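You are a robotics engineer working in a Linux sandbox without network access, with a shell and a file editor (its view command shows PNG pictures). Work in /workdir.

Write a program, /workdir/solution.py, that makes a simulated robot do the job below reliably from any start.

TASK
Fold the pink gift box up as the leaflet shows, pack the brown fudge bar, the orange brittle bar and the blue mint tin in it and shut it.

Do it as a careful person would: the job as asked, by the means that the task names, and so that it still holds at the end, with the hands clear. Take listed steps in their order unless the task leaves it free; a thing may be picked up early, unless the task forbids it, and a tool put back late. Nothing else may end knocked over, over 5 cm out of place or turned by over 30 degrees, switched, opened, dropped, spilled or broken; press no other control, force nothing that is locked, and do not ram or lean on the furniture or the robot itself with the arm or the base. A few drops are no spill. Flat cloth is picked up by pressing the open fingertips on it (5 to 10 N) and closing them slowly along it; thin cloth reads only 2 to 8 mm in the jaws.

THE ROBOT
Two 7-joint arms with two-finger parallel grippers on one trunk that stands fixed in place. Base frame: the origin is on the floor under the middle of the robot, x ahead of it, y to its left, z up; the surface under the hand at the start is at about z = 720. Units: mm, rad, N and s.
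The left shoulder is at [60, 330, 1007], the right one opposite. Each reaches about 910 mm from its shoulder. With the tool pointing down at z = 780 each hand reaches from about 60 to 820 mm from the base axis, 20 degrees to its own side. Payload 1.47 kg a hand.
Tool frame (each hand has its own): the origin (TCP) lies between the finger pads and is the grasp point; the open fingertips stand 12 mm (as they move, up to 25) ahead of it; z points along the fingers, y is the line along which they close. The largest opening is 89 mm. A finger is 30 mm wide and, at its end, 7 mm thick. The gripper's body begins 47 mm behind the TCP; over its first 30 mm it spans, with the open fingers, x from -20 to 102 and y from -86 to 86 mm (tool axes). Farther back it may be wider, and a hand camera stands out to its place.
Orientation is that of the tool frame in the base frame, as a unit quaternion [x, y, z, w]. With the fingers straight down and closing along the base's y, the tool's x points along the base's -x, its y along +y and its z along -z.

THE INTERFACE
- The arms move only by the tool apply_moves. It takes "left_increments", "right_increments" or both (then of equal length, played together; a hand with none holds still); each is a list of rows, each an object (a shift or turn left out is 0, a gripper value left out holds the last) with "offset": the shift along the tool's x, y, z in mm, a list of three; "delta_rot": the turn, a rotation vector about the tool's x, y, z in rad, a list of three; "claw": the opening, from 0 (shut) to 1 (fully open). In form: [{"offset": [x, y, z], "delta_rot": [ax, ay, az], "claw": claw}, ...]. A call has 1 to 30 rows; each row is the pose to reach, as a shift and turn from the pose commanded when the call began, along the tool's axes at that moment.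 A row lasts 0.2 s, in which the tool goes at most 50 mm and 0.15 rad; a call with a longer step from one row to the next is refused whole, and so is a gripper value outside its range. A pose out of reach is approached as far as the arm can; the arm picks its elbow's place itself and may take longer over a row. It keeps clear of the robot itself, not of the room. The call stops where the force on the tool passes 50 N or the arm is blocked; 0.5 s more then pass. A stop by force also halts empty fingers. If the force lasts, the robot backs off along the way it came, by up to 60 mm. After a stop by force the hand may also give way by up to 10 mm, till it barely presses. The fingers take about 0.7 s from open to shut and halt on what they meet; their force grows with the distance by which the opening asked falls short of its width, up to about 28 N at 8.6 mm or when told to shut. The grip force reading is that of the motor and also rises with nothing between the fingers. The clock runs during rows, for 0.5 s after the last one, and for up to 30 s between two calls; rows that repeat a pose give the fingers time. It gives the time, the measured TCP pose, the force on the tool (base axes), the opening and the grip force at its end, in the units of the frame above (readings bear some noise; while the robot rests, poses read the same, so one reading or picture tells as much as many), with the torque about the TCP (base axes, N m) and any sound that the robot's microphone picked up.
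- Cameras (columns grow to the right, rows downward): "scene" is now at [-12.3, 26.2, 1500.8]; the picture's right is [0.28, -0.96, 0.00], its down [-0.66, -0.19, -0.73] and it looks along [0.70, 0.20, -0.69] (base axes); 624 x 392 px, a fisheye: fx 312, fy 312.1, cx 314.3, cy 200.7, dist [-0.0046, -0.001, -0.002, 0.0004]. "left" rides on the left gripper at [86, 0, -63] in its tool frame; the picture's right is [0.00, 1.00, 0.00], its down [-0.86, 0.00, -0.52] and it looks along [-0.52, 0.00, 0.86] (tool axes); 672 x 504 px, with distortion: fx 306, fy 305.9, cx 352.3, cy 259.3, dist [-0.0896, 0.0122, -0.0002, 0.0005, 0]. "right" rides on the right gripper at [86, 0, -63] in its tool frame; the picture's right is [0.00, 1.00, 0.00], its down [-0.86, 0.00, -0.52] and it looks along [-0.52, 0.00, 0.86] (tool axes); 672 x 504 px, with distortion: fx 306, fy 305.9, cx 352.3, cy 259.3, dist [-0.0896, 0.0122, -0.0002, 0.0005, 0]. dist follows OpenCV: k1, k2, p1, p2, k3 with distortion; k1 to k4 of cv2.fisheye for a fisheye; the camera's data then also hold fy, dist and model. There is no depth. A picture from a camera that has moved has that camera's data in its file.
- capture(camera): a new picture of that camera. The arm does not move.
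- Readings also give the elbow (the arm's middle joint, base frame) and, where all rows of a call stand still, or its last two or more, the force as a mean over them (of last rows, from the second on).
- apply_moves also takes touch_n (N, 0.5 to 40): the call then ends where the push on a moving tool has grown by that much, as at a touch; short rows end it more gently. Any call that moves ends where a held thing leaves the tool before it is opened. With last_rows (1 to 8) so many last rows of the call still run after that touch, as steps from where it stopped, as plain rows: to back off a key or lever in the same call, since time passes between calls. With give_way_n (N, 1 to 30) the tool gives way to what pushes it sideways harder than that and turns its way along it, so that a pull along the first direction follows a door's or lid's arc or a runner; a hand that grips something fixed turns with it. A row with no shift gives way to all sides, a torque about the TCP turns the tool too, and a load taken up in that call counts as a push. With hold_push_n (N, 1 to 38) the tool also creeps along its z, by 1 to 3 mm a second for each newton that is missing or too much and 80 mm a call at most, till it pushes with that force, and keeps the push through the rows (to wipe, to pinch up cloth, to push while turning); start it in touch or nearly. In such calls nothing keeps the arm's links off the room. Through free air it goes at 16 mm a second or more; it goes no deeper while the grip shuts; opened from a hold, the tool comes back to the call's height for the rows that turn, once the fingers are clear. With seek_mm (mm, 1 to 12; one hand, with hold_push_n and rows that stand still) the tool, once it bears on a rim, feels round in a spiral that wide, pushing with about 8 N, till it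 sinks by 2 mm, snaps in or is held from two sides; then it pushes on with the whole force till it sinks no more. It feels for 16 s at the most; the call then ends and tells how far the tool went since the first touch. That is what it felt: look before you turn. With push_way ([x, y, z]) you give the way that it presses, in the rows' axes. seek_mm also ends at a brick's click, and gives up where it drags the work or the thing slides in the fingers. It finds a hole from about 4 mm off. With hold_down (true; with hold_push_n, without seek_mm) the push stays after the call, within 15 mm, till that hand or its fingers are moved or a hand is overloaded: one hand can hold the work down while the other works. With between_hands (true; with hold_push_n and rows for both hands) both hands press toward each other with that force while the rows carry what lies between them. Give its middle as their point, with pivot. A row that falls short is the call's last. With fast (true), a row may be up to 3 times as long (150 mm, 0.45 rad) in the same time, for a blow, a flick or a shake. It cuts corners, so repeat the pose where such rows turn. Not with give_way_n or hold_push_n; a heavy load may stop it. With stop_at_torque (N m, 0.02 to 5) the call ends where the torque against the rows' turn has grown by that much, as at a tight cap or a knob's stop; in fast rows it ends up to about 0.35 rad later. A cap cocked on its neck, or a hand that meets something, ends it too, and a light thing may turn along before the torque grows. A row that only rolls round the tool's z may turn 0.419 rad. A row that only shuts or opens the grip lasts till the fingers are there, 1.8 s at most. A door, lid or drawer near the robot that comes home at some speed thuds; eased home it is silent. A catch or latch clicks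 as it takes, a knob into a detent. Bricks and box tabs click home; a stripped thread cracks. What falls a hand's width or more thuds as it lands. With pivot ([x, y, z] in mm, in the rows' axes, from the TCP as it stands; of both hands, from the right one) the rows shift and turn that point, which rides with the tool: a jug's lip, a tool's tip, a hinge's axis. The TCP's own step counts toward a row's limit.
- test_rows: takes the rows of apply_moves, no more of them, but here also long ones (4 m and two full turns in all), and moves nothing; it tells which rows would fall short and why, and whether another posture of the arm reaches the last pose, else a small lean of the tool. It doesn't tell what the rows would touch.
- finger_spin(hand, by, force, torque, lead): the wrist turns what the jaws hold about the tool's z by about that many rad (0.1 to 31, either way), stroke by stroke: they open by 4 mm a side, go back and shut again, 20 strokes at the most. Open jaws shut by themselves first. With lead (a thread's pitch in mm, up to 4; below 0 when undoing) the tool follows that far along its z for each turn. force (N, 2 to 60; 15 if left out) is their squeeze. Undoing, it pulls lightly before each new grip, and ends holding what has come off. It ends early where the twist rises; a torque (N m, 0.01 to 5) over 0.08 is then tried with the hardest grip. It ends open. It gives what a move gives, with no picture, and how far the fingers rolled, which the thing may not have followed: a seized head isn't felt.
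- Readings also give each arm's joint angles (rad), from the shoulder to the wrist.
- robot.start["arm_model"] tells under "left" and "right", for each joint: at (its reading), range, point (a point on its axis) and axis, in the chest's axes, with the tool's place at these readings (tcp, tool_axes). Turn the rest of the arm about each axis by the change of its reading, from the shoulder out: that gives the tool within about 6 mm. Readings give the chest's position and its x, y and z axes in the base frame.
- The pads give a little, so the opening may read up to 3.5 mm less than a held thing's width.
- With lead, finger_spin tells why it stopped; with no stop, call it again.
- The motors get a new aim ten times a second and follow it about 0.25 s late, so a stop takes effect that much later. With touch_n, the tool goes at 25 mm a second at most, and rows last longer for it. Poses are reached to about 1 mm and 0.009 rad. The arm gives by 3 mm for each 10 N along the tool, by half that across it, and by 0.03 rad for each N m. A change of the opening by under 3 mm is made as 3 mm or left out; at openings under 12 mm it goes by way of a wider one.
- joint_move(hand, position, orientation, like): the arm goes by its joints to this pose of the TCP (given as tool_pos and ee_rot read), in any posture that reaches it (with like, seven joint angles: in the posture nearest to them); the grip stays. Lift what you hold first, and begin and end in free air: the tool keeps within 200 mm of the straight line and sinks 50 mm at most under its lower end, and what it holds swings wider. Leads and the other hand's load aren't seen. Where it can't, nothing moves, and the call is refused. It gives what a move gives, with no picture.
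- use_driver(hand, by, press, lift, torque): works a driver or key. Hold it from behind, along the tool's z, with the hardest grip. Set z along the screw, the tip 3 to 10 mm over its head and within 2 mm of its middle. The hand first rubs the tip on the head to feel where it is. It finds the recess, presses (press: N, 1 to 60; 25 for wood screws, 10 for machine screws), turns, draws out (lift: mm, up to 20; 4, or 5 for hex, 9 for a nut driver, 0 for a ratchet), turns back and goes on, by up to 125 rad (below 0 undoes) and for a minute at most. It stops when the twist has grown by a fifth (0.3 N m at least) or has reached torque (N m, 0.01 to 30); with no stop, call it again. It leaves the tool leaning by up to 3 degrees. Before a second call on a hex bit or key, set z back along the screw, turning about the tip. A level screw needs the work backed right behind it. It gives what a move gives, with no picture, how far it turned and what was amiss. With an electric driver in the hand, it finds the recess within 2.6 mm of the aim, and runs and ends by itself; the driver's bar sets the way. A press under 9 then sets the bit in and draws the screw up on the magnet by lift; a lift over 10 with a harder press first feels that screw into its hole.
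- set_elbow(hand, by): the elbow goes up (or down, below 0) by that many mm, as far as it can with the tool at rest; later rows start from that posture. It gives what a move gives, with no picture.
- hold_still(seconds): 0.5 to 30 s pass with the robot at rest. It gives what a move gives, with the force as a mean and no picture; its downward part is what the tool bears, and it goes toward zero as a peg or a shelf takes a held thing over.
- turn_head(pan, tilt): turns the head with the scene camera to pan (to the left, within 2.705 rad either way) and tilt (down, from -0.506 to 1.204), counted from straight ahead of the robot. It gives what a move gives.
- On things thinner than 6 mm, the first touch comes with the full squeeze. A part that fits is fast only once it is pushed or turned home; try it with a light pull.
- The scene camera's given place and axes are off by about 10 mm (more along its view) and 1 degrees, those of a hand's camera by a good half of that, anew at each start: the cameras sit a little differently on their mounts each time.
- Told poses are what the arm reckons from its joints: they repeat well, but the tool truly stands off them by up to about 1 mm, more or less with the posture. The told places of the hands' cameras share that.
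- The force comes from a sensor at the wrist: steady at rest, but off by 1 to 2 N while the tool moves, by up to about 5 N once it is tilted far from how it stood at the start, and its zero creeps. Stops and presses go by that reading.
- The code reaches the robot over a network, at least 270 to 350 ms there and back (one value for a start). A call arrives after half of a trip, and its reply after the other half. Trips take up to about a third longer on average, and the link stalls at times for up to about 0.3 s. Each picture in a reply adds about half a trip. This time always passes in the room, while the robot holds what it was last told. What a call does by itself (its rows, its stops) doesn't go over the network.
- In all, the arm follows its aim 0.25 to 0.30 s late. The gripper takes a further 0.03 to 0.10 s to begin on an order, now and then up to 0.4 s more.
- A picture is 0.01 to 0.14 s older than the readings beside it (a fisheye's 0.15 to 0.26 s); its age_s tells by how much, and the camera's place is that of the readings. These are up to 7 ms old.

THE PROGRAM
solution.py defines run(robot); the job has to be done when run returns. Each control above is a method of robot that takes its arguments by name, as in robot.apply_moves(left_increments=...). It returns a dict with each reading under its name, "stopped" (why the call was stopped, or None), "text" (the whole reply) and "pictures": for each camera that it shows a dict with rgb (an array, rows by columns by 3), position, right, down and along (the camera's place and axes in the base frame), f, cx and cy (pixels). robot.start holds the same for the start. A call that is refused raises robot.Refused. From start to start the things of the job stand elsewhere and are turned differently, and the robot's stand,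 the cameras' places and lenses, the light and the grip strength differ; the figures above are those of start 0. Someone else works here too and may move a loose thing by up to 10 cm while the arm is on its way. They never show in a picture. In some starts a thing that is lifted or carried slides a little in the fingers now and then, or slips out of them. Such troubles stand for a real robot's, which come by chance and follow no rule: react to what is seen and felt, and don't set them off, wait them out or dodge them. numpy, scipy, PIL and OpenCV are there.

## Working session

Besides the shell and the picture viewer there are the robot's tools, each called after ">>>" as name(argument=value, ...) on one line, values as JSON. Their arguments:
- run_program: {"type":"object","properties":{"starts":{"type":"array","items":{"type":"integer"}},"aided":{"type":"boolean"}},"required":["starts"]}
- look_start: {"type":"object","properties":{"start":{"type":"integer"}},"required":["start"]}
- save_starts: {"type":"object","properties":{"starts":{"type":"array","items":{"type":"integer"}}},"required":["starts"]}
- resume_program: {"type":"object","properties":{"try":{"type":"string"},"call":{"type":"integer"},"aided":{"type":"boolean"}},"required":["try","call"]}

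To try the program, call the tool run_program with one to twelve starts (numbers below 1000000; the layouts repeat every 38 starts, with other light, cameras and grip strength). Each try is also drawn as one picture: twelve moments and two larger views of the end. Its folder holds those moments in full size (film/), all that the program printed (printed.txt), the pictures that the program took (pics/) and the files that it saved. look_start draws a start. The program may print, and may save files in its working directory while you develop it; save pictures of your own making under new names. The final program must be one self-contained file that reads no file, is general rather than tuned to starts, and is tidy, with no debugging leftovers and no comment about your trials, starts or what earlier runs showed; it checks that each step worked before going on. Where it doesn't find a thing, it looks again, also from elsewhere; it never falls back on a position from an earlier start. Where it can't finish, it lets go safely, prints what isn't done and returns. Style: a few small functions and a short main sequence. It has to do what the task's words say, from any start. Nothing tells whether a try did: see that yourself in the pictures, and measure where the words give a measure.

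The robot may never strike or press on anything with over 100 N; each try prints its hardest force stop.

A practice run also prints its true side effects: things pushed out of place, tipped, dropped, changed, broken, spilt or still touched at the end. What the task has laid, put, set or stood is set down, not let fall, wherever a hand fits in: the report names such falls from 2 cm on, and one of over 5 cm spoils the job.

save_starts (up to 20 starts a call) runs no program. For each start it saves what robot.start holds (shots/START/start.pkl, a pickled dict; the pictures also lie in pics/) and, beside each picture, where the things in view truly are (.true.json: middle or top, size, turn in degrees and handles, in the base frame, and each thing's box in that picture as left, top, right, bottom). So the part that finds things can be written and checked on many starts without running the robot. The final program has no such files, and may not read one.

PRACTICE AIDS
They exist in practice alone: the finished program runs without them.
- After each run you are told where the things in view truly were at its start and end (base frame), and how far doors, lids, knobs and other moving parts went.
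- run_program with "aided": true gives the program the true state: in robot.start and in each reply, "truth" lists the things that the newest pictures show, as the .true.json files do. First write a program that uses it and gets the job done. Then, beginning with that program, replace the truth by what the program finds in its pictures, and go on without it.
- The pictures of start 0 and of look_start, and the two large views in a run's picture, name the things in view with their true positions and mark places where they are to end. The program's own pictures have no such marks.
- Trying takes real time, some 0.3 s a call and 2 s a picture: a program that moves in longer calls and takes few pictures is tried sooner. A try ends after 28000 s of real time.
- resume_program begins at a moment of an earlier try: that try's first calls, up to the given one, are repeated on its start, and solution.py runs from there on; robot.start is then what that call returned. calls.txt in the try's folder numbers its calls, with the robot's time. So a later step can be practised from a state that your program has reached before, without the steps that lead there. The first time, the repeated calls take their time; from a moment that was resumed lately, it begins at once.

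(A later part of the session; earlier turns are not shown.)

```bash
cd /workdir && cat dev/p1.py dev/p2.py
```

```text
"""Fold the gift box from its flat blank, pack the sweets in it and shut it.

Lengths are in mm and angles in degrees. Box axes: origin under the middle of the base,
y toward the lid, x toward the side nearest the robot, z up.
"""
from collections import namedtuple
from contextlib import contextmanager, suppress
from itertools import accumulate, chain, product

import cv2
import numpy as np
from scipy.ndimage import binary_fill_holes, map_coordinates
from scipy.signal import fftconvolve
from scipy.spatial import KDTree
from scipy.spatial.transform import Rotation

TABLE_Z = 720.0
CARD = 3.0
UP = np.array([0.0, 0.0, 1.0])


class Failed(Exception):
    """A step did not work."""


class NoRoom(Failed):
    """The fingers cannot get at a sweet."""


# ---------------------------------------------------------------- geometry

def sin(a):
    return np.sin(np.radians(a))


def cos(a):
    return np.cos(np.radians(a))


def unit(v):
    return v / np.linalg.norm(v, axis=-1, keepdims=True)


def heading(a):
    return np.array([cos(a), sin(a), 0.0])


def azimuth(v):
    return np.degrees(np.arctan2(v[1], v[0]))


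def wrap(a, period=360):
    return (a + period / 2) % period - period / 2


def turn(axis, a):
    k = np.cross(np.eye(3), axis)
    return np.eye(3) + sin(a) * k + (1 - cos(a)) * k @ k


# ---------------------------------------------------------------- the box

def panel(parent, hinge, out, *rows):
    """A panel from rows of (distance from its hinge, from, to), the last two across the panel."""
    hinge = np.array([*hinge, CARD / 2])
    along = heading(out)
    across = np.abs(heading(out + 90))
    corners = np.array([hinge + d * along + w * across for d, *ends in rows for w in ends])
    corners = corners[np.argsort(azimuth((corners - corners.mean(0)).T))]
    normals = unit(np.cross(np.roll(corners, -1, 0) - corners, UP))
    return dict(parent=parent, hinge=hinge, out=out, length=rows[-1][0], corners=corners, normals=normals)


def blank_panels():
    """All panels of the flat blank, each after the one that it hangs on; faces and creases are pink, cut edges not."""
    panels = {
        "base": panel(None, (0, -56.6), 90, (0, -81.5, 81.5), (113.2, -81.5, 81.5)),
        "front": panel("base", (0, -56.6), 270, (0, -82, 82), (39, -82, 82)),
        "top": panel("front", (0, -95.6), 270, (0, -79.5, 79.5), (6.8, -79.5, 79.5)),
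        "inner": panel("top", (0, -102.4), 270, (0, -79, 79), (37.2, -76.5, 76.5)),
        "back": panel("base", (0, 56.7), 90, (0, -82, 82), (39, -82, 82)),
        "lid": panel("back", (0, 95.7), 90, (0, -78.5, 78.5), (102.9, -78.5, 78.5)),
        "flap": panel("lid", (0, 198.6), 90, (0, -72, 72), (30.4, -61, 61)),
    }
    for side, s in (("near", 1), ("far", -1)):
        out = 90 - 90 * s
        ear = (0, 85 * s, 119 * s), (29, 85 * s, 119 * s)
        panels[side + " side"] = panel("base", (81.5 * s, 0), out, (0, -54, 54), (39.5, -54, 54))
        panels[side + " wing"] = panel(
            "lid", (77 * s, 0), out, (0, 102, 191.5), (10, 105, 188), (22, 117, 183.6), (31.7, 136.5, 180))
        panels[side + " tab"] = panel("inner", (0, -139.5), 270, (0, 30 * s, 61 * s), (2.5, 30 * s, 61 * s))
        panels[side + " front ear"] = panel(
            side + " side", (0, -53.2), 270, *ear, (50, 85 * s, 109.5 * s))
        panels[side + " back ear"] = panel(
            side + " side", (0, 53.2), 90, *ear, (45.8, 85 * s, 109.5 * s))
    for name, p in panels.items():
        creases = [p["out"] + 180] + [q["out"] for q in panels.values() if q["parent"] == name and q["length"] > CARD]
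        p["pink"] = np.r_[True, True, [max(normal @ heading(a) for a in creases) > 0.999 for normal in p["normals"]]]
    return panels


PANELS = blank_panels()


class Box:
    """Where the box lies and how far each panel is folded."""

    def __init__(self, x, y, yaw, angles=()):
        self.origin = np.array([x, y, TABLE_Z])
        self.yaw = yaw
        self.angles = {**dict.fromkeys(PANELS, 0.0), **dict(angles)}
        self.mirror = 1 if cos(yaw) < 0 else -1
        self.axes = turn(UP, yaw) * [self.mirror, 1, 1]

    def changed(self, shift=(0, 0, 0), angles=()):
        return Box(*np.add([*self.origin[:2], self.yaw], shift), {**self.angles, **dict(angles)})

    def to_base(self, points):
        return self.origin + np.asarray(points, float) @ self.axes.T

    def to_box(self, points):
        return (points - self.origin) @ self.axes

    def placements(self):
        """For each panel, the rotation and shift that take it from the flat blank to the base frame."""
        placed = {None: (self.axes, self.origin)}
        for name, p in PANELS.items():
            rot, shift = placed[p["parent"]]
            fold = turn(heading(p["out"] - 90), self.angles[name]) if self.angles[name] else np.eye(3)
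            placed[name] = rot @ fold, shift + rot @ (p["hinge"] - fold @ p["hinge"])
        del placed[None]
        return placed

    def outlines(self):
        return [PANELS[name]["corners"] @ rot.T + shift for name, (rot, shift) in self.placements().items()]

    def faces_seen(self, eye, rays):
        """For each ray the index of the panel that it meets first, else -1, and whether that is pink there."""
        nearest, seen, pink = (np.full(len(rays), value) for value in (np.inf, -1, False))
        for index, (name, (rot, shift)) in enumerate(self.placements().items()):
            p = PANELS[name]
            normals = np.vstack([UP, -UP, p["normals"]])
            room = np.r_[CARD, 0, (p["normals"] * p["corners"]).sum(1)] - normals @ rot.T @ (eye - shift)
            rate = rays @ rot @ normals.T + 1e-12
            enter = np.where(rate < 0, room / rate, -np.inf)
            leave = np.where(rate > 0, room / rate, np.inf).min(1)
            hit = enter.max(1) < np.minimum(leave, nearest)
            nearest[hit], seen[hit], pink[hit] = enter.max(1)[hit], index, p["pink"][enter.argmax(1)[hit]]
        return seen, pink


# ---------------------------------------------------------------- pictures

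MOUNT_DOUBT = {"scene": [10, 10, 10, 1, 1, 1], "left": [5, 5, 5, 0.5, 0.5, 0.5], "right": [5, 5, 5, 0.5, 0.5, 0.5]}


def grid(middle, half, cell, z):
    """A square of points on a level plane; rows run along x, columns along y."""
    steps = np.arange(-half, half + cell / 2, cell)
    x, y = np.meshgrid(middle[0] + steps, middle[1] + steps, indexing="ij")
    return np.dstack([x, y, np.full_like(x, z)])


CELL = 5.0
AREA = grid((600, -50), 750, CELL, TABLE_Z)[50:-50]


def blur(image, sigma):
    return cv2.GaussianBlur(np.float32(image), (0, 0), sigma)


def without_specks(mask, size):
    return cv2.morphologyEx(np.uint8(mask), cv2.MORPH_OPEN, np.ones((size, size)))


def ramp(value, low, high):
    return np.clip((value - low) / (high - low), 0, 1)


def peak(image):
    return np.unravel_index(np.argmax(image), image.shape)


def sample(image, pixels):
    return map_coordinates(image, [pixels[..., 1], pixels[..., 0]], order=1, mode="nearest")


def colour_match(rgb, colour):
    """Up to 1, how well pixels (with the table as white) have that colour; orange in the shade is no brown."""
    r, g, b = np.moveaxis(rgb, -1, 0)
    if colour == "pink":
        return ramp(np.minimum(r - g, r - g + 3 * (b - g)) / (r + g + 0.1), 0.02, 0.11)
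    warm = (r - b) / (r + b + 0.05)
    if colour == "blue":
        return ramp(-warm, 0.1, 0.35) * ramp((b - g) / (b + g + 0.05), 0.08, 0.16)
    orange = ramp(warm, 0.2, 0.45) * ramp((g - b) / (r + 0.05), 0.12, 0.25)
    brown = ramp(r - g, 0.03, 0.08) * ramp(g - b, -0.02, 0.005) * ramp(r - b, 0.42, 0.3) * ramp(b, 0.75, 0.5)
    return orange - 0.15 * brown if colour == "orange" else brown - 2.3 * orange


def balance(rgb, white):
    """The picture with the table as white and over-exposed channels guessed: pink also shows as blue over green."""
    clipped, rgb = ramp(rgb, 240, 250), rgb / white
    guess = np.repeat(rgb.max(2, keepdims=True), 3, 2)
    guess[..., 0] = np.maximum(guess[..., 0], rgb[..., 1] + 3 * (rgb[..., 2] - rgb[..., 1]) * (1 - clipped[..., 1]))
    return np.float32(rgb + clipped * (guess - rgb))


class View:
    """One picture, its colours set against the table's, with its camera's place and lens."""

    def __init__(self, camera, picture, mount, white=None):
        self.camera, self.picture = camera, picture
        self.set_mount(mount)
        self.rgb = blur(picture["rgb"], 0.7)
        self.white = self.table_colour() if white is None else white
        self.rgb = balance(self.rgb, self.white)
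        self.pink = colour_match(self.rgb, "pink")
        self.dark = without_specks((self.rgb.max(2) < 0.3) & (self.pink < 0.5), 9)

    def table_colour(self):
        table = self.colours_at(grid((560, -60), 280, 10.0, TABLE_Z)).reshape(-1, 3) + 1e-3
        table = table[table[:, 1] >= 0.6 * np.percentile(table[:, 1], 98)]
        tints = table / table[:, 1:2]
        exposed = table.max(1) <= max(245, np.percentile(table.max(1), 2))
        return np.median(tints[exposed], 0) * np.median(table[:, 1])

    def set_mount(self, mount):
        """Correct the told place of the camera by a shift and a turn in its own axes."""
        u, _, v = np.linalg.svd([self.picture[k] for k in ("right", "down", "along")])
        self.mount = mount
        self.eye = self.picture["position"] + mount[:3] @ u @ v
        self.axes = Rotation.from_rotvec(mount[3:], degrees=True).as_matrix() @ u @ v

    def project(self, points):
        p, d = self.picture, self.picture["dist"]
        x, y, z = np.moveaxis((points - self.eye) @ self.axes.T, -1, 0)
        r = np.hypot(x, y) + 1e-9
        if p["model"] == "fisheye":
            t = np.arctan2(r, z)
            k = t / r * (1 + d[0] * t**2 + d[1] * t**4 + d[2] * t**6 + d[3] * t**8)
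            x, y = x * k, y * k
        else:
            x, y, r = (v / np.maximum(z, r / 3) for v in (x, y, r))
            k = 1 + d[0] * r**2 + d[1] * r**4 + d[4] * r**6 + 2 * (d[2] * y + d[3] * x)
            x, y = x * k + d[3] * r**2, y * k + d[2] * r**2
        return np.stack([x * p["f"] + p["cx"], y * p["fy"] + p["cy"]], -1)

    def colours_at(self, points):
        return cv2.remap(self.rgb, np.float32(self.project(points)), None, cv2.INTER_LINEAR)


# ---------------------------------------------------------------- finding the box

def rim_samples():
    """Points along the rims of all panels: the panel's index, the point and the way out of the panel."""
    samples = []
    for index, p in enumerate(PANELS.values()):
        for a, b, normal in zip(p["corners"], np.roll(p["corners"], -1, 0), p["normals"]):
            count = int(np.linalg.norm(b - a) / 4)
            samples += [(index, a + (b - a) * i / count, normal) for i in range(1, count)]
    return [np.array(column) for column in zip(*samples)]


RIMS = rim_samples()


def place_points(box, index, flat):
    rots, shifts = map(np.array, zip(*box.placements().values()))
    return np.einsum("nij,nj->ni", rots[index], flat) + shifts[index]


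def pink_borders(view, box, names):
    """Where pink should end in the view: panel index, flat point, pixel, way out in the picture, mm a pixel."""
    chosen = np.array([name in names for name in PANELS])[RIMS[0]]
    index, flat, out = (column[chosen] for column in RIMS)
    rots, shifts = (np.array(column)[index] for column in zip(*box.placements().values()))
    points, out = np.einsum("nij,nj->ni", rots, flat) + shifts, np.einsum("nij,nj->ni", rots, out)
    face = np.sign(((view.eye - points) * rots[:, :, 2]).sum(1, keepdims=True)) * CARD / 2
    points, flat = points + face * rots[:, :, 2], flat + face * UP
    rays, along = points - view.eye, np.cross(out, rots[:, :, 2])
    size = np.linalg.norm(rays, axis=1) / view.picture["f"]
    aside = unit(np.cross(rays, along)) * size[:, None]
    aside *= np.sign((aside * out).sum(1, keepdims=True))
    pixels = view.project(points)
    way = unit(view.project(points + along) - pixels + 1e-9)[:, ::-1] * [1, -1]
    way *= np.sign((way * (view.project(points + aside) - pixels)).sum(1, keepdims=True))
    seen, pink = (a.reshape(2, -1) for a in box.faces_seen(view.eye, np.vstack([rays - 2.5 * aside, rays + 2 * aside])))
    shown = (seen[0] == index) & pink[0] & ((seen[1] == index) | (seen[1] < 0)) & ~pink[1]
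    shown &= ((pixels > 5) & (pixels < np.array(view.pink.shape[::-1]) - 6)).all(1)
    return [column[shown] for column in (index, flat, pixels, way, size)]


def border_offsets(view, pixels, way, reach):
    """How many pixels away pink really ends, and whether it does so within reach."""
    steps = np.arange(-np.ceil(reach.max(initial=0)) - 2, np.ceil(reach.max(initial=0)) + 2.1, 0.5)
    profile = sample(view.pink, pixels[:, None] + steps[:, None] * way[:, None])
    fall = profile[:, :-6] - profile[:, 6:]
    steps = steps[3:-3]
    best = np.argmax(fall * (1 - 0.5 * (steps / reach[:, None]) ** 2), 1)
    height = fall[np.arange(len(best)), best]
    weight = np.maximum(fall - 0.6 * height[:, None], 0) * (np.abs(steps - steps[best, None]) < 2.1) + 1e-9
    return weight @ steps / weight.sum(1), height > 0.35


def fit_step(views, box, names, hinges, reach, calibrate):
    """One robust least-squares step for the box's pose, some hinges and, if asked, the cameras' mounts."""
    own = 3 + len(hinges)
    cameras = sorted({view.camera for view in views}) if calibrate else []
    mounts = np.ravel([next(v.mount for v in views if v.camera == c) for c in cameras])
    doubt = np.r_[np.full(own, 3.0), np.ravel([MOUNT_DOUBT[c] for c in cameras])]
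    rows, misses = [np.diag(1 / doubt)], [np.r_[np.zeros(own), -mounts] / doubt]

    def moved(step):
        return box.changed(step[:3], {name: box.angles[name] + d for name, d in zip(hinges, step[3:])})

    nudged = [moved(0.01 * step) for step in np.eye(own)]
    for view in views:
        index, flat, pixels, way, size = pink_borders(view, box, names)
        within = np.maximum(reach / size, 2)
        offset, found = border_offsets(view, pixels, way, within)
        slope = np.zeros((len(index), len(doubt)))
        for k, other in enumerate(nudged):
            slope[:, k] = ((view.project(place_points(other, index, flat)) - pixels) * way).sum(1) / 0.01
        if calibrate:
            mount, points = view.mount, place_points(box, index, flat)
            for k, step in enumerate(np.eye(6), own + 6 * cameras.index(view.camera)):
                view.set_mount(mount + 0.01 * step)
                slope[:, k] = ((view.project(points) - pixels) * way).sum(1) / 0.01
            view.set_mount(mount)
        weight = found / np.hypot(within, 3 * offset)
        rows.append(slope * weight[:, None])
        misses.append(offset * weight)
    step = np.linalg.lstsq(np.vstack(rows), np.concatenate(misses), rcond=None)[0]
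    for view in views if calibrate else []:
        view.set_mount(view.mount + step[own:].reshape(-1, 6)[cameras.index(view.camera)])
    return moved(step)


def fit_box(views, box, names, hinges=(), reaches=(12, 8, 5, 3, 2), calibrate=False):
    for reach in reaches:
        box = fit_step(views, box, names, hinges, reach, calibrate)
    return box


def support(view, box, names):
    """From 0 to 1, how clearly each expected border of these panels shows; those behind a dark finger are left out."""
    _, _, pixels, way, _ = pink_borders(view, box, names)
    sides = np.array([pixels - 2.5 * way, pixels + 2 * way])
    pink, light = sample(view.pink, sides), np.log(sample(view.rgb[..., 1], sides) + 0.05)
    clear = np.maximum(pink[0] - pink[1], pink[0] * ramp(abs(light[0] - light[1]), 0.15, 0.4))
    return clear[sample(view.dark, sides).max(0) == 0]


def silhouette(view, box):
    mask = np.zeros(view.pink.shape, np.uint8)
    pixels = np.int32(8 * view.project(place_points(box, *RIMS[:2])))
    for index in range(len(PANELS)):
        cv2.fillPoly(mask, [pixels[RIMS[0] == index]], 1, shift=3)
    return mask > view.dark


def agreement(views, box, names):
    """How much of the views speaks for the box: pink within its outline, and the borders of these panels."""
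    score = 0
    for view in views:
        size = np.linalg.norm(view.eye - box.origin) / view.picture["f"]
        score += (view.pink[silhouette(view, box)] - 0.5).sum() * size / 25
        score += (support(view, box, names) - 0.45).sum() / size
    return score


def footprint(box, eye=None):
    """The box's outline on the table's grid, round its origin, from above or as seen from eye."""
    mask = np.zeros((121, 121), np.uint8)
    for corners in box.outlines():
        if eye is not None:
            corners = eye + (corners - eye) * (TABLE_Z - eye[2]) / (corners[:, 2:] - eye[2])
        cv2.fillConvexPoly(mask, np.int32(np.round((corners - box.origin)[:, 1::-1] / CELL + 60)), 1)
    return mask


def search_box(view, box, yaws):
    """The rough pose, anywhere on the table, at which the box's outline best covers the pink."""
    pink = colour_match(view.colours_at(AREA), "pink")
    poses = []
    for yaw in yaws:
        mask = footprint(box.changed((0, 0, yaw - box.yaw)), view.eye)
        pattern = 2.0 * mask - cv2.dilate(mask, np.ones((9, 9)))
        score = cv2.filter2D(pink, -1, pattern, borderType=cv2.BORDER_CONSTANT) / mask.sum()
        poses.append((score.max(), *AREA[peak(score)][:2], yaw))
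    return Box(*max(poses)[1:], box.angles)


def hanging_on(names):
    """These panels and all that they carry."""
    group = set(names)
    for name, p in PANELS.items():
        if p["parent"] in group:
            group.add(name)
    return group


def is_shown(views, box, least=0.4):
    return np.concatenate([support(view, box, PANELS) for view in views] + [np.zeros(20)]).mean() > least


def scan_fold(views, box, fold):
    """The box with the fold as far made as the views show, and shared out between its first two hinges."""
    def best(stages):
        return max(stages, key=lambda stage: agreement(views, box.changed(angles=zip(fold, stage)), hanging_on(fold)))

    wanted, before = np.array([*fold.values()]), [box.angles[name] for name in fold]
    stage = best([*np.outer(np.linspace(1.08, 0, 28), wanted), *np.linspace(before, wanted, 15)])
    for trade in np.diff(np.eye(len(fold)), axis=0)[:1]:
        stage = best(stage + np.outer(range(-48, 49, 6), trade))
    return box.changed(angles=zip(fold, stage))


def read_folds(views, box, folds):
    """The box as the views show it, after work on folds, each of which should take some hinges to given angles."""
    hinges = [name for fold in folds for name in fold]
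    still = set(PANELS) - hanging_on(hinges)
    sides = [name for name in ("near side", "far side") if name in still and box.angles[name]]
    for fold in folds:
        box = scan_fold(views, fit_box(views, box, still, sides), fold)
    return fit_box(views, box, PANELS, hinges + sides)


# ---------------------------------------------------------------- finding the table and the sweets

TABLE_WIDTH = 800
TABLE_DEPTH = 700
SWEET_HEIGHT = 16
Sweet = namedtuple("Sweet", "name middle yaw score", defaults=[None, 0, 0])
SWEETS = {
    "fudge bar": dict(colour="brown", length=85, width=38, grip=36.3),
    "brittle bar": dict(colour="orange", length=85, width=38, grip=36.3),
    "mint tin": dict(colour="blue", length=52, width=52, grip=49),
}


def match_outline(image, outline, yaws, prior=lambda pattern: 1):
    """The score, cell and yaw at which an outline (complex numbers, in cells) lies best on the image's edges."""
    dx, dy = np.gradient(np.atleast_3d(image), axis=(0, 1))
    edges = ((dx + 1j * dy) ** 2).mean(2)
    edges = np.complex64(edges / (np.abs(edges) + 0.025**2))
    half = int(np.abs(outline).max()) + 2
    best = []
    for yaw in yaws:
        line = outline * np.exp(1j * np.radians(yaw)) + (half + 0.5) * (1 + 1j)
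        way = 1j * np.diff(line)
        pattern = np.zeros((2 * half + 1,) * 2, np.complex64)
        np.add.at(pattern, (np.int32(line.real[1:]), np.int32(line.imag[1:])), way.conj() / way / len(way))
        score = fftconvolve(edges, pattern[::-1, ::-1], "same").real * prior(pattern)
        best.append((score.max(), peak(score), yaw))
    return max(best)


def polyline(*corners):
    return np.concatenate([np.linspace(a, b, int(abs(b - a)), endpoint=False) for a, b in zip(corners, corners[1:])])


class Table:
    """The table top, found by its near left corner, and the cloth that lies on it."""

    def __init__(self, view):
        rgb = view.colours_at(AREA)
        spread = rgb.max(2) - rgb.min(2)
        plain = (rgb.min(2) > 0.55) & (spread < 0.1) | (colour_match(rgb, "pink") > 0.5) & (rgb.min(2) > 0.5)
        plain = without_specks(plain, 5)
        corner = polyline(600 / CELL, 0, -600j / CELL) - (300 - 300j) / CELL
        _, _, yaw = match_outline(blur(plain, 2.5), corner, range(-60, 61, 4))
        self.score, cell, self.yaw = match_outline(blur(plain, 1.0) / 5, corner, np.arange(yaw - 4, yaw + 4.1))
        self.corner = AREA[cell] + turn(UP, self.yaw) @ [-300, 300, 0]
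        teal = (rgb[..., 1] > 1.6 * rgb[..., 0] + 0.05) & (rgb[..., 2] < 1.25 * rgb[..., 1]) & (self.room(AREA) > 0)
        self.cloth = KDTree(AREA[cv2.medianBlur(np.uint8(teal), 5) > 0])

    def to_table(self, points):
        return (points - self.corner) @ turn(UP, self.yaw)

    def to_wall(self, points):
        return TABLE_WIDTH + self.to_table(points)[..., 1]

    def room(self, points):
        """How far the points lie inside the table's edges."""
        local = self.to_table(points)
        return np.min([local[..., 0], TABLE_DEPTH - local[..., 0], -local[..., 1], self.to_wall(points)], 0)

    def free(self, points):
        """How far the points lie from the table's edges and from the cloth."""
        return np.minimum(self.room(points), self.cloth.query(points)[0] - 15)


def spot_sweet(views, name, table):
    """Places on the table where a blob has the sweet's colour and size, the best first."""
    spots = []
    for view in views:
        match = colour_match(view.colours_at(AREA + SWEET_HEIGHT / 2 * UP), SWEETS[name]["colour"])
        match = np.maximum(blur(match * (table.room(AREA) > 10), 12 / CELL), 0)
        spots.append(cv2.dilate(blur(match, 10 / CELL) - blur(match, 50 / CELL), np.ones((3, 3))))
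    score = np.mean(spots, 0) + np.max(spots, 0)
    peaks = score == cv2.dilate(score, np.ones((15, 15)))
    places = []
    for place in AREA[peaks][np.argsort(-score[peaks])[:40]]:
        if all(np.linalg.norm(place - other) > 30 for other in places):
            places.append(place)
    return places[:4]


def fit_sweet(view, name, near):
    """The sweet as the outline of its top face shows it, close to a rough place."""
    length, width = SWEETS[name]["length"], SWEETS[name]["width"]
    points = grid(near, 80, 1.0, near[2] + SWEET_HEIGHT)
    if length == width:
        outline, yaws = width / 2 * np.exp(1j * np.linspace(0, 2 * np.pi, 160)), [0]
    else:
        c = (length + 1j * width - 2 - 2j) / 2
        outline, yaws = polyline(c, -c.conjugate(), -c, c.conjugate(), c), range(0, 180, 3)
    rgb = view.colours_at(points)
    colour = colour_match(rgb, SWEETS[name]["colour"])
    close = ramp(np.linalg.norm((points - near)[..., :2], axis=2), 70, 20)

    def prior(pattern):
        inside = binary_fill_holes(cv2.dilate(np.abs(pattern), None))
        return close * ramp(cv2.filter2D(colour, -1, inside / inside.sum()), 0.02, 0.15)

    score, cell, yaw = match_outline(blur(rgb, 0.8), outline, yaws, prior)
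    return Sweet(name, points[cell] - SWEET_HEIGHT * UP, yaw, score)


def clearest(things, enough=np.inf):
    """The first of the things that scores enough, else the one that scores best."""
    seen = []
    for thing in things:
        if thing.score > enough:
            return thing
        seen.append(thing)
    return max(seen, key=lambda thing: thing.score)
```

```bash
cd /workdir && cat dev/p3.py
```

```text
# ---------------------------------------------------------------- the arms

Pose = namedtuple("Pose", "position axes width", defaults=[None])
OPEN = 89.0
FINGER = 15.0
PARKING = 400, 270, 160
HAND_CORNERS = np.array([*product((-20, 20), (-80, 80), [-50]), (105, -25, -60), (105, 25, -60)])


def tip_length(width):
    """How far the fingertips stand ahead of the TCP."""
    return np.sqrt(55**2 - (width / 2 - 8.9) ** 2) - 29.9


def pointing(camera, lean=0, toward=0):
    """Tool axes with the fingers down, the camera on one side and the wrist leaning toward another."""
    return turn(heading(toward + 90), lean) @ turn(UP, camera) * [1, -1, -1]


def finger_pose(box, tip, axes, at=(0, 0), width=0):
    """The pose that puts the fingertips' point with tool x, y = at on tip; tip and axes are in box axes."""
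    position = box.to_base(tip - axes @ [*at, tip_length(width)])
    return Pose(position, box.axes @ axes * [1, box.mirror, 1], width)


def shifted(pose, shift):
    return pose._replace(position=pose.position + shift)


def lifted(pose, height):
    """The pose with the fingertips at least that high over the table."""
    return shifted(pose, max(0, TABLE_Z + tip_length(0) + height - pose.position[2]) * UP)


def wrist_of(pose):
    return pose.position - 250 * pose.axes[:, 2]


def rotation_between(a, b):
    return Rotation.from_matrix(a.axes.T @ b.axes).as_rotvec()


def subdivide(poses, step):
    for a, b in zip(poses, poses[1:]):
        shift, spin = b.position - a.position, rotation_between(a, b)
        count = int(np.ceil(max(1, np.linalg.norm(shift) / step, np.linalg.norm(spin) / 0.13)))
        for t in np.arange(1, count + 1) / count:
            yield Pose(a.position + t * shift, a.axes @ Rotation.from_rotvec(t * spin).as_matrix(), b.width)


def arm_shape(model, joints):
    """The tool's pose and each joint's point and axis, from the chest."""
    rot, shift, points, axes = np.eye(3), np.zeros(3), [], []
    bends = Rotation.from_rotvec(model["axis"] * (joints - model["at"])[:, None]).as_matrix()
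    for point, axis, bend in zip(model["point"], model["axis"], bends):
        points.append(rot @ point + shift)
        axes.append(rot @ axis)
        rot, shift = rot @ bend, shift + rot @ (point - bend @ point)
    return Pose(rot @ model["tcp"] + shift, rot @ model["tool_axes"].T), np.array(points), np.array(axes)


def solve_arm(model, pose, swing):
    """Joint angles with the elbow up and the third joint at swing that reach a pose given from the chest, or None."""
    wrist = wrist_of(pose) - model["point"][0]
    sense, bearing = model["axis"][0][2], azimuth(wrist)
    roll = wrap(bearing - azimuth(pose.axes[:, 0]))
    joints = np.array([np.radians(sense * bearing) - swing, 0.4, swing, 1.9, 0, 1.0, np.radians(sense * roll)])
    for _ in range(30 if np.linalg.norm(wrist) < 725 else 0):
        tool, points, axes = arm_shape(model, joints)
        miss = np.r_[(pose.position - tool.position) / 300, tool.axes @ rotation_between(tool, pose)]
        if np.linalg.norm(miss) < 0.002:
            return wrap(joints, 2 * np.pi)
        slope = np.c_[np.cross(axes, tool.position - points) / 300, axes].T * [1, 1, 0, 1, 1, 1, 1]
        joints += np.clip(np.linalg.solve(slope.T @ slope + 0.001 * np.eye(7), slope.T @ miss), -0.25, 0.25)
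    return None


class Arm:
    """One arm, with the pose that it was last told to take."""

    def __init__(self, job, side):
        self.job, self.side = job, side
        self.model = {key: np.array(value) for key, value in job.reading["arm_model"][side].items()}
        self.chest = np.array(job.reading["chest position"])
        self.shoulder = self.chest + self.model["point"][0]
        self.width = OPEN
        self.settle()

    def read(self, name):
        return np.array(self.job.reading[f"{self.side}_{name}"], float)

    def measured(self):
        return Pose(self.read("tool_pos"), Rotation.from_quat(self.read("ee_rot")).as_matrix())

    def force(self):
        return self.read("ft_force") - self.zero

    def settle(self):
        """In free air, take the readings as the aim and as no force."""
        self.aim, self.zero = self.measured(), self.read("ft_force")

    def posture(self, pose):
        """How awkward the pose is to reach, clear of the wall and of the joints' ends, and the joint angles for it."""
        best = np.inf, None
        for swing in (0, 0.3, -0.3, 0.6, -0.6):
            joints = solve_arm(self.model, shifted(pose, -self.chest), swing) if abs(swing) < best[0] else None
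            if joints is not None:
                slack = np.min((joints[:, None] - self.model["range"]) * [1, -1])
                links = self.job.table.to_wall(arm_shape(self.model, joints)[1][2:] + self.chest).min() - 65
                hand = self.job.table.to_wall(pose.position + HAND_CORNERS @ pose.axes.T).min()
                strain = max(0, 0.25 - slack, 0.8 - joints[3], abs(joints[4]) - 1.3, 0.25 - joints[5])
                cost = abs(swing) + 10 * strain + max(0, 40 - min(links, hand)) / 10
                best = min(best, (cost, joints.tolist()))
        return best

    def effort(self, poses):
        """How badly the poses suit this arm, while the other one is parked."""
        wrists = np.array([wrist_of(pose) for pose in poses])[:, :2] * [1, np.sign(self.shoulder[1])]
        apart = np.linalg.norm(wrists - np.multiply(PARKING[:2], [1, -1]), axis=1).min()
        return max(self.posture(pose)[0] for pose in poses) + max(0, 250 - apart) / 20 - wrists[:, 1].mean() / 800

    def approach(self, pose):
        """A pose over this one that is clear of the box, drawn toward the shoulder if the arm would be stretched."""
        wrist = (wrist_of(pose) - self.shoulder) * [1, 1, 0]
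        return shifted(lifted(pose, self.job.clear_height()), unit(wrist) * min(0, 650 - np.linalg.norm(wrist)))

    def row(self, pose):
        row = {"offset": ((pose.position - self.aim.position) @ self.aim.axes).tolist(),
               "delta_rot": rotation_between(self.aim, pose).tolist()}
        if pose.width is not None and pose.width != self.width:
            self.width, row["claw"] = pose.width, float(pose.width / OPEN)
        return row

    def move(self, poses, step=40, **options):
        """Go through the poses in rows of at most step mm; returns why it stopped early, or None."""
        path, width = list(subdivide([self.aim, *poses], step)), self.width
        for first in range(0, len(path), 30):
            part = path[first:first + 30]
            reply = self.job.call("apply_moves", **{f"{self.side}_increments": [self.row(p) for p in part]}, **options)
            stopped = reply["stopped"] or ("out of reach" if "short by" in reply["text"] else None)
            self.aim = self.measured() if stopped or "hold_push_n" in options else part[-1]._replace(width=None)
            if stopped:
                self.width = width if width == self.width else None
                return stopped
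        return None

    def drive(self, poses, step=40, **options):
        """A move that has to run to its end."""
        stopped = self.move(poses, step, **options)
        if stopped:
            raise Failed(stopped)

    def glide(self, poses, step=40):
        """A move that ends in free air."""
        self.drive(poses, step)
        self.settle()

    def grip(self, width):
        self.move([self.aim._replace(width=width)] * 3)

    def rise(self, height):
        goal = lifted(self.aim, height)
        if goal.position[2] > self.aim.position[2] + 3:
            if self.move([goal]):
                self.drive([goal])
            self.settle()

    def hover(self, pose, height=None):
        """Rise, by default clear of the box, and go by the joints to that height over the pose."""
        height = height or self.job.clear_height()
        self.rise(height)
        goal = lifted(pose, height)
        if np.allclose(goal.position, self.aim.position, atol=3) and np.allclose(goal.axes, self.aim.axes, atol=0.03):
            return
        joints = self.posture(goal)[1]
        if joints is None:
            raise Failed("out of reach")
        reply = self.job.call("joint_move", hand=self.side, position=goal.position.tolist(),
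                              orientation=Rotation.from_matrix(goal.axes).as_quat().tolist(), like=joints)
        self.settle()
        if reply["stopped"]:
            raise Failed(reply["stopped"])

    def park(self, place=PARKING):
        """Wait high up on the arm's own side, looking at the table."""
        (x, y, camera), side = place, np.sign(self.shoulder[1])
        self.hover(Pose(np.array([x, y * side, 1060]), pointing(camera * side)))

    def descend(self, pose):
        """Come down to the pose through free air, slowly below the box's rim."""
        self.glide([*subdivide([self.aim, lifted(pose, 55)], 40), pose], 10)

    def lower(self, pose, slack=3):
        """Sink to the pose unless something is felt in the way; returns whether the hand got there."""
        self.move([pose], 2.5, touch_n=3)
        return self.measured().position[2] < pose.position[2] + slack

    def touch(self, pose, beyond=6):
        """Sink till the hand bears on what is expected under it at the pose."""
        for _ in range(3):
            self.move([shifted(pose, -beyond * UP)], 2, touch_n=2)
            if self.measured().position[2] < pose.position[2] + 2.6:
                return
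        raise Failed("something is in the hand's way")

    def push(self, poses, force, way, step=40, **options):
        """Go through the poses while pushing that way (base axes) with that force."""
        self.drive(poses, step, hold_push_n=float(np.clip(force - self.zero @ way, 1, 38)),
                   push_way=(way @ self.aim.axes).tolist(), **options)

    def press(self, pose, force, **options):
        self.descend(shifted(pose, 6 * UP))
        self.touch(pose)
        self.push([self.aim] * 3, force, -UP, **options)

    def relieve(self, force, way, free, bias=0):
        """Keep pushing and give way a little along the free directions, to leave only bias there; returns the shift."""
        shift = np.zeros(3)
        for most in (7, 9.5):
            wanted = shift + free @ ((self.force() + bias) @ free) / 1.25
            wanted *= most / max(most, np.linalg.norm(wanted))
            if np.linalg.norm(wanted - shift) > 2:
                self.push([shifted(self.aim, wanted - shift)] * 4, force, way, hold_down=True)
                shift = wanted
        return shift

    @contextmanager
    def holding(self, pose, force, bias=0):
        """Pin the work down at the pose, with no sideways force on it but bias."""
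        self.press(pose, force, hold_down=True)
        shift = self.relieve(force, -UP, np.eye(3, 2), bias)
        yield
        self.move([shifted(self.aim, 0.4 * force * UP - shift)], 8)


class Stroke:
    """Work of shut fingers in an upright plane of the box; a point is (out, up[, lean]) of their inner lower edge."""

    def __init__(self, arm, box, origin, out):
        self.arm, self.box, self.out = arm, box, out
        self.origin = np.array([*origin, 0.0])
        self.outward = box.axes @ heading(out)

    def pose(self, out, up, lean=0):
        tip = self.origin + out * heading(self.out) + up * UP
        return finger_pose(self.box, tip, pointing(self.out, lean, self.out), (-FINGER, 0))

    def place(self):
        tool = self.arm.measured()
        tip = self.box.to_box(tool.position + tool.axes @ [-FINGER, 0, tip_length(0)]) - self.origin
        return np.array([tip @ heading(self.out), tip[2]])

    def drive(self, points, step):
        self.arm.drive([self.pose(*point) for point in points], step)

    def glide(self, points, step):
        self.arm.glide([self.pose(*point) for point in points], step)

    def push_in(self, points, force):
        self.arm.push([self.pose(*point) for point in points], force, -self.outward)

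    def feel_table(self, out):
        self.arm.descend(self.pose(out, 6))
        self.arm.touch(self.pose(out, 0))
        self.origin[2] += self.place()[1] - 0.5

    def feel_edge(self, out, force):
        """Slide in along the table till the fingers bear on the card's edge, which is then taken to be at out."""
        self.feel_table(out + 9)
        away = unit((self.arm.aim.position - self.arm.shoulder) * [1, 1, 0])
        flex = 0.25 * force * max(0, away @ self.outward)
        self.push_in([(out + 9, -flex * min(1, i / 5)) for i in range(10)], force)
        found, up = self.place()
        if abs(found - out) > 12:
            raise Failed("the card's edge was not felt")
        self.origin += (found - out) * heading(self.out)
        self.arm.aim = self.pose(out, up - 0.55 * max(0, self.arm.force()[2]) - 0.5)

    def pry(self, length, force, angle):
        """Raise a flat panel of that length by friction on its edge, so that it stays a little off the table."""
        self.feel_edge(length, force)
        begin = np.degrees(np.arcsin(max(0, self.place()[1]) / length))
        self.push_in([(length * cos(a), length * sin(a)) for a in np.linspace(begin, angle, 12)], force)
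        self.glide([(length + 14, self.place()[1] - 6), (length + 14, 3)], 8)
```

```bash
cd /workdir && sed -n 1,420p dev/p4.py
```

```text
# ---------------------------------------------------------------- looking

WIDE_SEARCH = 30, 30, 20, 12, 8, 5, 3, 2


class Job:
    """The robot and what it knows of the scene."""

    def __init__(self, robot):
        self.robot, self.reading = robot, robot.start
        self.arms = [Arm(self, side) for side in ("left", "right")]
        self.cameras = dict.fromkeys(MOUNT_DOUBT, (np.zeros(6), None))
        self.box = Box(0, 0, 0)
        self.table = clearest(Table(self.glance(pan)) for pan in (0.3, 0))

    def call(self, name, **arguments):
        try:
            self.reading = {**self.reading, **getattr(self.robot, name)(**arguments)}
        except self.robot.Refused as refusal:
            raise Failed(refusal) from None
        return self.reading

    def hands(self):
        """The arm at the box's front and the arm at its lid."""
        return self.arms[::self.box.mirror]

    def reach(self, points):
        """How far the points lie from the nearer shoulder."""
        return np.min([np.linalg.norm((points - arm.shoulder)[..., :2], axis=-1) for arm in self.arms], 0)

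    def clear_height(self):
        return max(90, np.vstack(self.box.outlines())[:, 2].max() - TABLE_Z + 35)

    def look(self, *cameras):
        return [View(camera, self.call("capture", camera=camera)["pictures"][camera], *self.cameras[camera])
                for camera in cameras or self.cameras]

    def glance(self, pan):
        self.call("turn_head", pan=pan, tilt=0.95)
        return self.look("scene")[0]

    def adopt(self, box, views):
        """Keep the box's place, and the cameras' mounts and whites, that these views gave."""
        self.box, self.cameras = box, {view.camera: (view.mount, view.white) for view in views}

    def overviews(self):
        """Views of the whole table, from one set of places after another."""
        for pan, place in ((0, PARKING), (-0.3, (560, 200, 0)), (0.3, (450, 160, 110))):
            for arm in self.arms:
                arm.park(place)
            yield [self.glance(pan), *self.look("left", "right")]


def look_round(job):
    """Find the table and the blank, and from all overviews of the blank how the cameras roughly sit on their mounts."""
    views = [view for overview in job.overviews() for view in overview]
    job.table = clearest(Table(view) for view in views if view.camera == "scene")
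    box = fit_box(views, search_box(views[0], job.box, range(0, 360, 4)), PANELS, reaches=WIDE_SEARCH, calibrate=True)
    if job.table.score < 0.4 or not is_shown(views, box):
        raise Failed("the table and the blank were not found")
    job.adopt(box, views[::-1])


def find_box(job, folds=()):
    """Search the table for the box, as last seen or with these folds made; returns the views that show it."""
    shapes = list(accumulate(folds, lambda box, fold: box.changed(angles=fold), initial=job.box))
    most = 60 if any(job.box.angles.values()) else 180
    for views in job.overviews():
        boxes = (search_box(views[0], shape, job.box.yaw + np.arange(-most, most, 4)) for shape in shapes)
        box = max((fit_box(views, box, PANELS, reaches=WIDE_SEARCH) for box in boxes),
                  key=lambda box: agreement(views, box, PANELS))
        if is_shown(views, box):
            job.box = box
            return views
    raise Failed("the box was not found")


def find_sweets(job, names, overviews):
    """Search the table for these sweets, in one overview after another till all of them show clearly."""
    found = {name: Sweet(name) for name in names}
    for views in overviews:
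        for name in names:
            fits = [fit_sweet(view, name, near) for near in spot_sweet(views, name, job.table) for view in views]
            found[name] = clearest([found[name], *(fit for fit in fits if job.table.room(fit.middle) > -15)])
        if all(sweet.score > 0.6 for sweet in found.values()):
            break
    for sweet in found.values():
        if sweet.score < 0.35:
            raise Failed(f"the {sweet.name} was not found")
    return list(found.values())


def see_sweet(job, arm, sweet, stands):
    """The sweet as the hand's camera shows it, close to where it is thought to be, from the first stand that serves."""
    def from_stand(stand):
        arm.drive([stand] * 3)
        return fit_sweet(*job.look(arm.side), sweet.name, sweet.middle)

    seen = clearest(map(from_stand, stands), 0.55)
    if seen.score < 0.35:
        raise Failed(f"the {sweet.name} is not under the hand")
    return seen


def survey(job):
    """Learn how the cameras sit on their mounts, from views of the blank from all sides."""
    views = job.look("scene")
    for arm, end in zip(job.hands(), (-1, 1)):
        for x, y, height, camera in ((0, 150, 140, 90), (-30, 70, 220, 180), (0, 30, 90, 270)):
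            arm.hover(finger_pose(job.box, (x, 43 + y * end, height), pointing(camera * end)))
            views += job.look(arm.side)
        arm.park()
    box = fit_box(views, job.box, PANELS, reaches=(16, 12, 8, 5, 3, 2, 2), calibrate=True)
    if not all(is_shown([view for view in views if view.camera == camera], box) for camera in job.cameras):
        raise Failed("the blank moved")
    job.adopt(box, views)


def stand_back(job):
    """Take each hand to its own end of the box."""
    for arm in sorted(job.arms, key=lambda arm: arm.aim.position[2]):
        arm.rise(job.clear_height())
    for arm, y, camera in zip(job.hands(), (-130, 150), (270, 90)):
        arm.hover(finger_pose(job.box, (0, y, 140), pointing(camera)))


def stand_over(job):
    """Take one hand, open, over the box and the other away."""
    fore, aft = job.hands()
    aft.park()
    fore.hover(finger_pose(job.box, (0, -10, 140), pointing(270)))
    fore.grip(OPEN)


def see_box(job, stand, folds=()):
    """Update the box's place and these folds from a stand, searching for it if it has gone; returns the views."""
    for _ in range(3):
        stand(job)
        views = job.look()
        box = read_folds(views, job.box, folds)
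        if is_shown(views, box, 0.6):
            job.box = box
            return views
        find_box(job, folds)
    raise Failed("the box could not be made out")


def check_box(job, *cameras):
    """Make sure that the box still lies where it was last seen."""
    views = job.look(*cameras)
    box = fit_box(views, job.box, PANELS)
    if not is_shown(views, box) or np.linalg.norm(box.origin - job.box.origin) > 8 or abs(box.yaw - job.box.yaw) > 4:
        raise Failed("the box has moved")


def achieve(job, what, action, folds, done):
    """Repeat the action till it has run through and the pictures show the folds' angles as done."""
    for _ in range(4):
        trouble = None
        try:
            action()
        except Failed as reason:
            trouble = reason
        see_box(job, stand_back, folds)
        if not trouble and done(*(job.box.angles[name] for fold in folds for name in fold)):
            return
        print(f"Trying again to {what}: {trouble or 'the card did not stay so'}")
    raise Failed(f"could not {what}")


# ---------------------------------------------------------------- moving the sweets

CARRY_HEIGHT = 75
Plan = namedtuple("Plan", "cost arm poses")


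def cheapest(plans):
    return min(plans, key=lambda plan: plan.cost)


def grasp_pose(name, middle, camera, lean):
    """The pose that holds a sweet low on its sides, the wrist leaning away from the camera."""
    axes = pointing(camera, lean, camera + 180)
    height = max(9, 3.5 + 4.5 * cos(lean) + FINGER * sin(abs(lean)))
    return Pose(middle + height * UP - (tip_length(SWEETS[name]["width"]) - 4.5) * axes[:, 2], axes)


def way_round_lid(job, start, goal):
    """Stops, at most 200 mm apart, on a way from start to goal that passes beside a raised lid."""
    x, y, _ = job.box.to_box(start)
    aside = np.copysign(150, x)
    corners = [(max(x, aside, key=abs), y, 0), (aside, 0, 0)] if y > 20 and job.box.angles["back"] > 5 else []
    way = [start]
    for point in *map(job.box.to_base, corners), goal:
        way += list(np.linspace(way[-1], point, int(np.linalg.norm(point - way[-1]) / 200 + 1.99))[1:])
    return way


def crowding(box, pose, width):
    """From 0 to 3, how much the box is in the way of a hand that is open for that width."""
    points = place_points(box, *RIMS[:2])
    x, y, z = ((points[points[:, 2] > TABLE_Z + 2 * CARD] - pose.position) @ pose.axes).T
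    fingers = (z < 25) & (abs(x) < 20) & (abs(y) < width / 2 + 30 - 0.45 * z)
    body = (abs(x) < 45) & (abs(y) < 90) | (abs(x - 55) < 55) & (abs(y) < 35)
    return min(3, 0.15 * np.sum(np.where(z < -40, body, fingers)))


def plan_carry(job, sweet, goal, cameras):
    """The easiest way to bring the sweet to goal, ending with the camera on one of these sides."""
    way, width = way_round_lid(job, sweet.middle, goal), SWEETS[sweet.name]["width"]
    sides = range(0, 360, 30) if sweet.name == "mint tin" else (sweet.yaw, sweet.yaw + 180)

    def plan(arm, lean):
        def best_roll(middle, bearing, choice):
            def cost(camera):
                pose = grasp_pose(sweet.name, middle, camera, lean)
                return abs(wrap(camera - bearing)) / 400 + arm.posture(pose)[0] + crowding(job.box, pose, width)

            return wrap(min(choice, key=cost) - bearing)

        bearings = azimuth((way - arm.shoulder).T)
        rolls = np.linspace(best_roll(way[0], bearings[0], sides), best_roll(goal, bearings[-1], cameras), len(way))
        poses = [grasp_pose(sweet.name, *stop, lean) for stop in zip(way, bearings + rolls)]
        passed = [arm.approach(poses[0]), poses[0], *(lifted(pose, CARRY_HEIGHT) for pose in poses), poses[-1]]
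        return Plan(arm.effort(passed) + crowding(job.box, poses[0], width) + abs(lean - 3) / 30, arm, poses)

    return cheapest(plan(arm, lean) for arm in job.arms for lean in (0, 20, -20, 35))


def unfitness(job, spots, area, others=()):
    """How badly each spot suits a sweet that is to be picked up later and has to stay off the area."""
    reach = job.reach(spots)
    gaps = [area.query(spots[:, :2])[0] - 75, 790 - reach, reach - 280,
            job.table.free(spots) - 55, job.table.room(spots) - 70, job.table.to_wall(spots) - 140]
    gaps += [np.linalg.norm(spots - other.middle, axis=1) - 115 for other in others]
    return 200 * ramp(reach, 680, 740) - 30 * np.minimum(gaps, 0).sum(0)


def rake(job, sweet):
    """Push a sweet that cannot be gripped where it lies along the table, to a better place close by."""
    size, area = SWEETS[sweet.name], KDTree(place_points(job.box, *RIMS[:2])[:, :2])

    def route(way, distance):
        behind = FINGER + (size["width"] + (size["length"] - size["width"]) * abs(cos(way - sweet.yaw))) / 2
        start, end, goal = sweet.middle + np.outer([-behind - 18, distance - behind, distance], heading(way))
        tight = np.maximum(22 - area.query(np.linspace(start, goal, 12)[:, :2])[0], 0).max()
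        return unfitness(job, goal[None], area)[0] + 300 * tight + distance, way, start, end

    def plan(arm, lean, roll):
        poses = [grasp_pose(sweet.name, point, azimuth(sweet.middle - arm.shoulder) + roll, lean) for point in points]
        hindrance = max(crowding(job.box, pose, 0) for pose in poses) + (abs(lean) + abs(roll)) / 60
        return Plan(arm.effort([arm.approach(poses[0]), *poses]) + hindrance, arm, poses)

    points = min(route(way, distance) for way in range(0, 360, 10) for distance in (45, 80, 120))[2:]
    cost, arm, poses = cheapest(plan(*choice) for choice in product(job.arms, (0, 20, -20, 40, 55), (0, -35, -80, 100)))
    if cost < 5:
        arm.hover(arm.approach(poses[0]))
        arm.glide([lifted(poses[0], 50)._replace(width=0)] * 3)
        if arm.lower(poses[0]):
            arm.move(poses[1:], 5, touch_n=5)


def pick_up(job, arm, sweet, pose):
    """Look at the sweet from above the planned pose and take it where it really lies; returns the pose of the grip."""
    size = SWEETS[sweet.name]
    if sweet.middle[2] == TABLE_Z and arm.posture(pose)[0] + 1.5 * crowding(job.box, pose, size["width"]) > 4:
        raise NoRoom(f"the {sweet.name} cannot be gripped where it lies")
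    arm.hover(arm.approach(pose))
    for spare in (24, 7):
        stands = lifted(pose, 70)._replace(width=size["width"] + 24), arm.approach(pose), lifted(pose, 50)
        seen = see_sweet(job, arm, sweet, stands)
        twist = turn(UP, wrap(seen.yaw - sweet.yaw, 180))
        sweet, pose = seen, Pose(seen.middle + twist @ (pose.position - sweet.middle), twist @ pose.axes)
        arm.glide([lifted(pose, 50)._replace(width=size["width"] + spare)] * 2)
        if arm.lower(pose):
            break
    else:
        raise NoRoom(f"the fingers have no room beside the {sweet.name}")
    again = fit_sweet(*job.look(arm.side), seen.name, seen.middle)
    if again.score > 0.3 and max(np.linalg.norm(again.middle - seen.middle), abs(wrap(again.yaw - seen.yaw, 180))) > 12:
        raise Failed(f"the {sweet.name} has moved")
    arm.grip(size["grip"])
    if not holds(arm, sweet.name):
        arm.grip(size["width"] + spare)
        raise Failed(f"the {sweet.name} was not gripped")
    return pose


def holds(arm, name):
    return arm.read("finger_force") > 1 and abs(arm.read("width") - SWEETS[name]["width"]) < 3


def check_hold(arm, name):
    if not holds(arm, name):
        raise Failed(f"the {name} slipped out")


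def bring(arm, name, poses):
    """Take the held sweet through the poses, low over the table, to above the last of them."""
    for pose in poses:
        arm.hover(pose, CARRY_HEIGHT)
        check_hold(arm, name)


def set_down(arm, name, pose):
    """Lower the sweet to the pose, feeling for room beside it if something is in the way."""
    along = unit(pose.axes[:, 0] * [1, 1, 0])
    for aside in (0, 3, -3, 6, -6):
        goal = shifted(pose, aside * along - UP)
        arm.glide([shifted(goal, 46 * UP)], 12)
        if arm.lower(goal, 13):
            return
        check_hold(arm, name)
    raise Failed(f"there is no room for the {name}")


def put_back(arm, name, poses):
    """Take the sweet back through the poses as far as that goes, and down till it bears on something."""
    with suppress(Failed):
        bring(arm, name, poses)
    floor = shifted(arm.aim, (poses[-1].position - arm.aim.position) * UP)
    for _ in range(3):
        if not holds(arm, name) or arm.lower(floor, 13):
            return


def carry(job, sweet, goal, cameras):
    """Take the sweet to goal and let go; if it cannot be set down there, put it back."""
    cost, arm, poses = plan_carry(job, sweet, goal, cameras)
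    try:
        if cost > 10:
            raise NoRoom(f"the {sweet.name} is out of reach")
        poses[0] = pick_up(job, arm, sweet, poses[0])
    except NoRoom:
        rake(job, sweet)
        raise
    try:
        bring(arm, sweet.name, poses[1:])
        if goal[2] > TABLE_Z:
            check_box(job, arm.side)
        set_down(arm, sweet.name, poses[-1])
    except Failed:
        if holds(arm, sweet.name):
            put_back(arm, sweet.name, poses[-2::-1])
        raise
    finally:
        arm.grip(SWEETS[sweet.name]["width"] + 6)


# ---------------------------------------------------------------- laying the blank ready

BLANK_MIDDLE = np.array([0, 43.0, 0])
BLANK_AREA = np.c_[np.argwhere(footprint(Box(0, 0, 0)))[::3] - 60.0] @ np.eye(2, 3) * CELL
FINGER_ROOM = np.array([(x * side, y, 0) for side in (1, -1)
                        for x, y in ((165, 15), (136, -55), (40, -183), (153, 158), (13, 273))])
Shove = namedtuple("Shove", "cost arm poses force boxes")


def work_place(job):
    """Where the blank should lie: across the robot's middle, within reach and with room round it."""
    places = []
    spots = grid((530, 0), 220, 10.0, 0).reshape(-1, 1, 3)
    for across, skew in product((0, 180), range(-30, 31, 5)):
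        box = Box(0, 0, across + skew)
        fore, aft = (arm.shoulder for arm in job.arms[::box.mirror])
        hardest = box.to_base([(-125, -62, 0), (-40, 15, 0), (-145, 15, 0), (133, 158, 0)])
        arms = (spots + hardest - [fore, fore, aft, aft])[..., :2]
        reach = np.linalg.norm(arms, axis=2).max(1)
        roll = np.abs(wrap(azimuth(box.axes[:, 0]) - azimuth(arms[:, 3].T)))
        wall = job.table.to_wall(spots + box.to_base([(0, -290, 0), (0, 360, 0)])).min(1)
        free = job.table.free(spots + box.to_base(FINGER_ROOM)).min(1)
        cost = (((spots[:, 0, :2] - [530, -20 * box.mirror]) / [40, 70]) ** 2).sum(1) + (skew / 14) ** 2
        cost += np.maximum([reach - 690, 3 * (roll - 157), 40 - wall, 5 - free], 0).sum(0) / 5
        places.append((cost.min() + abs(wrap(across - job.box.yaw)) / 25, *spots[cost.argmin(), 0, :2], box.yaw))
    return Box(*min(places)[1:])


def plan_shove(job, points, along, force, boxes):
    """The easiest way to take shut fingers, pressing down with their width along an azimuth, through the points."""
    def plan(arm, camera):
        poses = [Pose(point + tip_length(0) * UP, pointing(camera), 0) for point in points]
        effort = arm.effort([lifted(poses[0], 90), poses[0], poses[-1], lifted(poses[-1], 90)])
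        roll = wrap(camera - azimuth(points[0] - arm.shoulder))
        return Shove(effort + abs(roll) / 600, arm, poses, force, boxes)

    return cheapest(plan(arm, camera) for arm in job.arms for camera in (along, along + 180))


def plan_drag(job, box, shift):
    """Under a light press the blank follows the fingers for most of their way, without turning."""
    def plan(spot):
        start = box.to_base(BLANK_MIDDLE + spot) - 0.2 * shift
        shove = plan_shove(job, [start, start + shift / 0.8], azimuth(shift), 6, boxes)
        return shove._replace(cost=shove.cost + np.linalg.norm(spot) / 100)

    boxes = [box.changed(shift * part) for part in np.linspace(0, 1, 5)]
    return cheapest(map(plan, product((-30, 0, 30), (-45, 0, 110), [CARD])))


def plan_spin(job, box, angle, edge):
    """Pushed on an edge near one end, the blank turns about a point toward the other."""
    lever = edge[1] - BLANK_MIDDLE[1]
    side = np.sign(angle * lever) * box.mirror
    pivot = box.to_base(BLANK_MIDDLE - [0, 105**2 / lever, 0])
    start, finger = box.to_base([(side * (edge[0] + gap), edge[1], 0) for gap in (FINGER + 18, FINGER)])
    angles = np.linspace(0, angle, 8)
    points = np.array([start] + [pivot + turn(UP, a) @ (finger - pivot) for a in angles])
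    boxes = [Box(*(pivot + turn(UP, a) @ (box.origin - pivot))[:2], box.yaw + a) for a in angles]
    shove = plan_shove(job, points, box.yaw + angle / 2, 4, boxes)
    middle, area = boxes[-1].to_base(BLANK_MIDDLE), swept_area(boxes)
    tight = min(0, job.table.free(points).min() - 25, job.table.room(middle) - 100, 660 - job.reach(middle),
                job.table.cloth.query(area)[0].min() - 15, job.table.to_wall(area).min() - 25)
    return shove._replace(cost=shove.cost - tight / 5)


def swept_area(boxes):
    return np.vstack([box.to_base(BLANK_AREA) for box in boxes])
```

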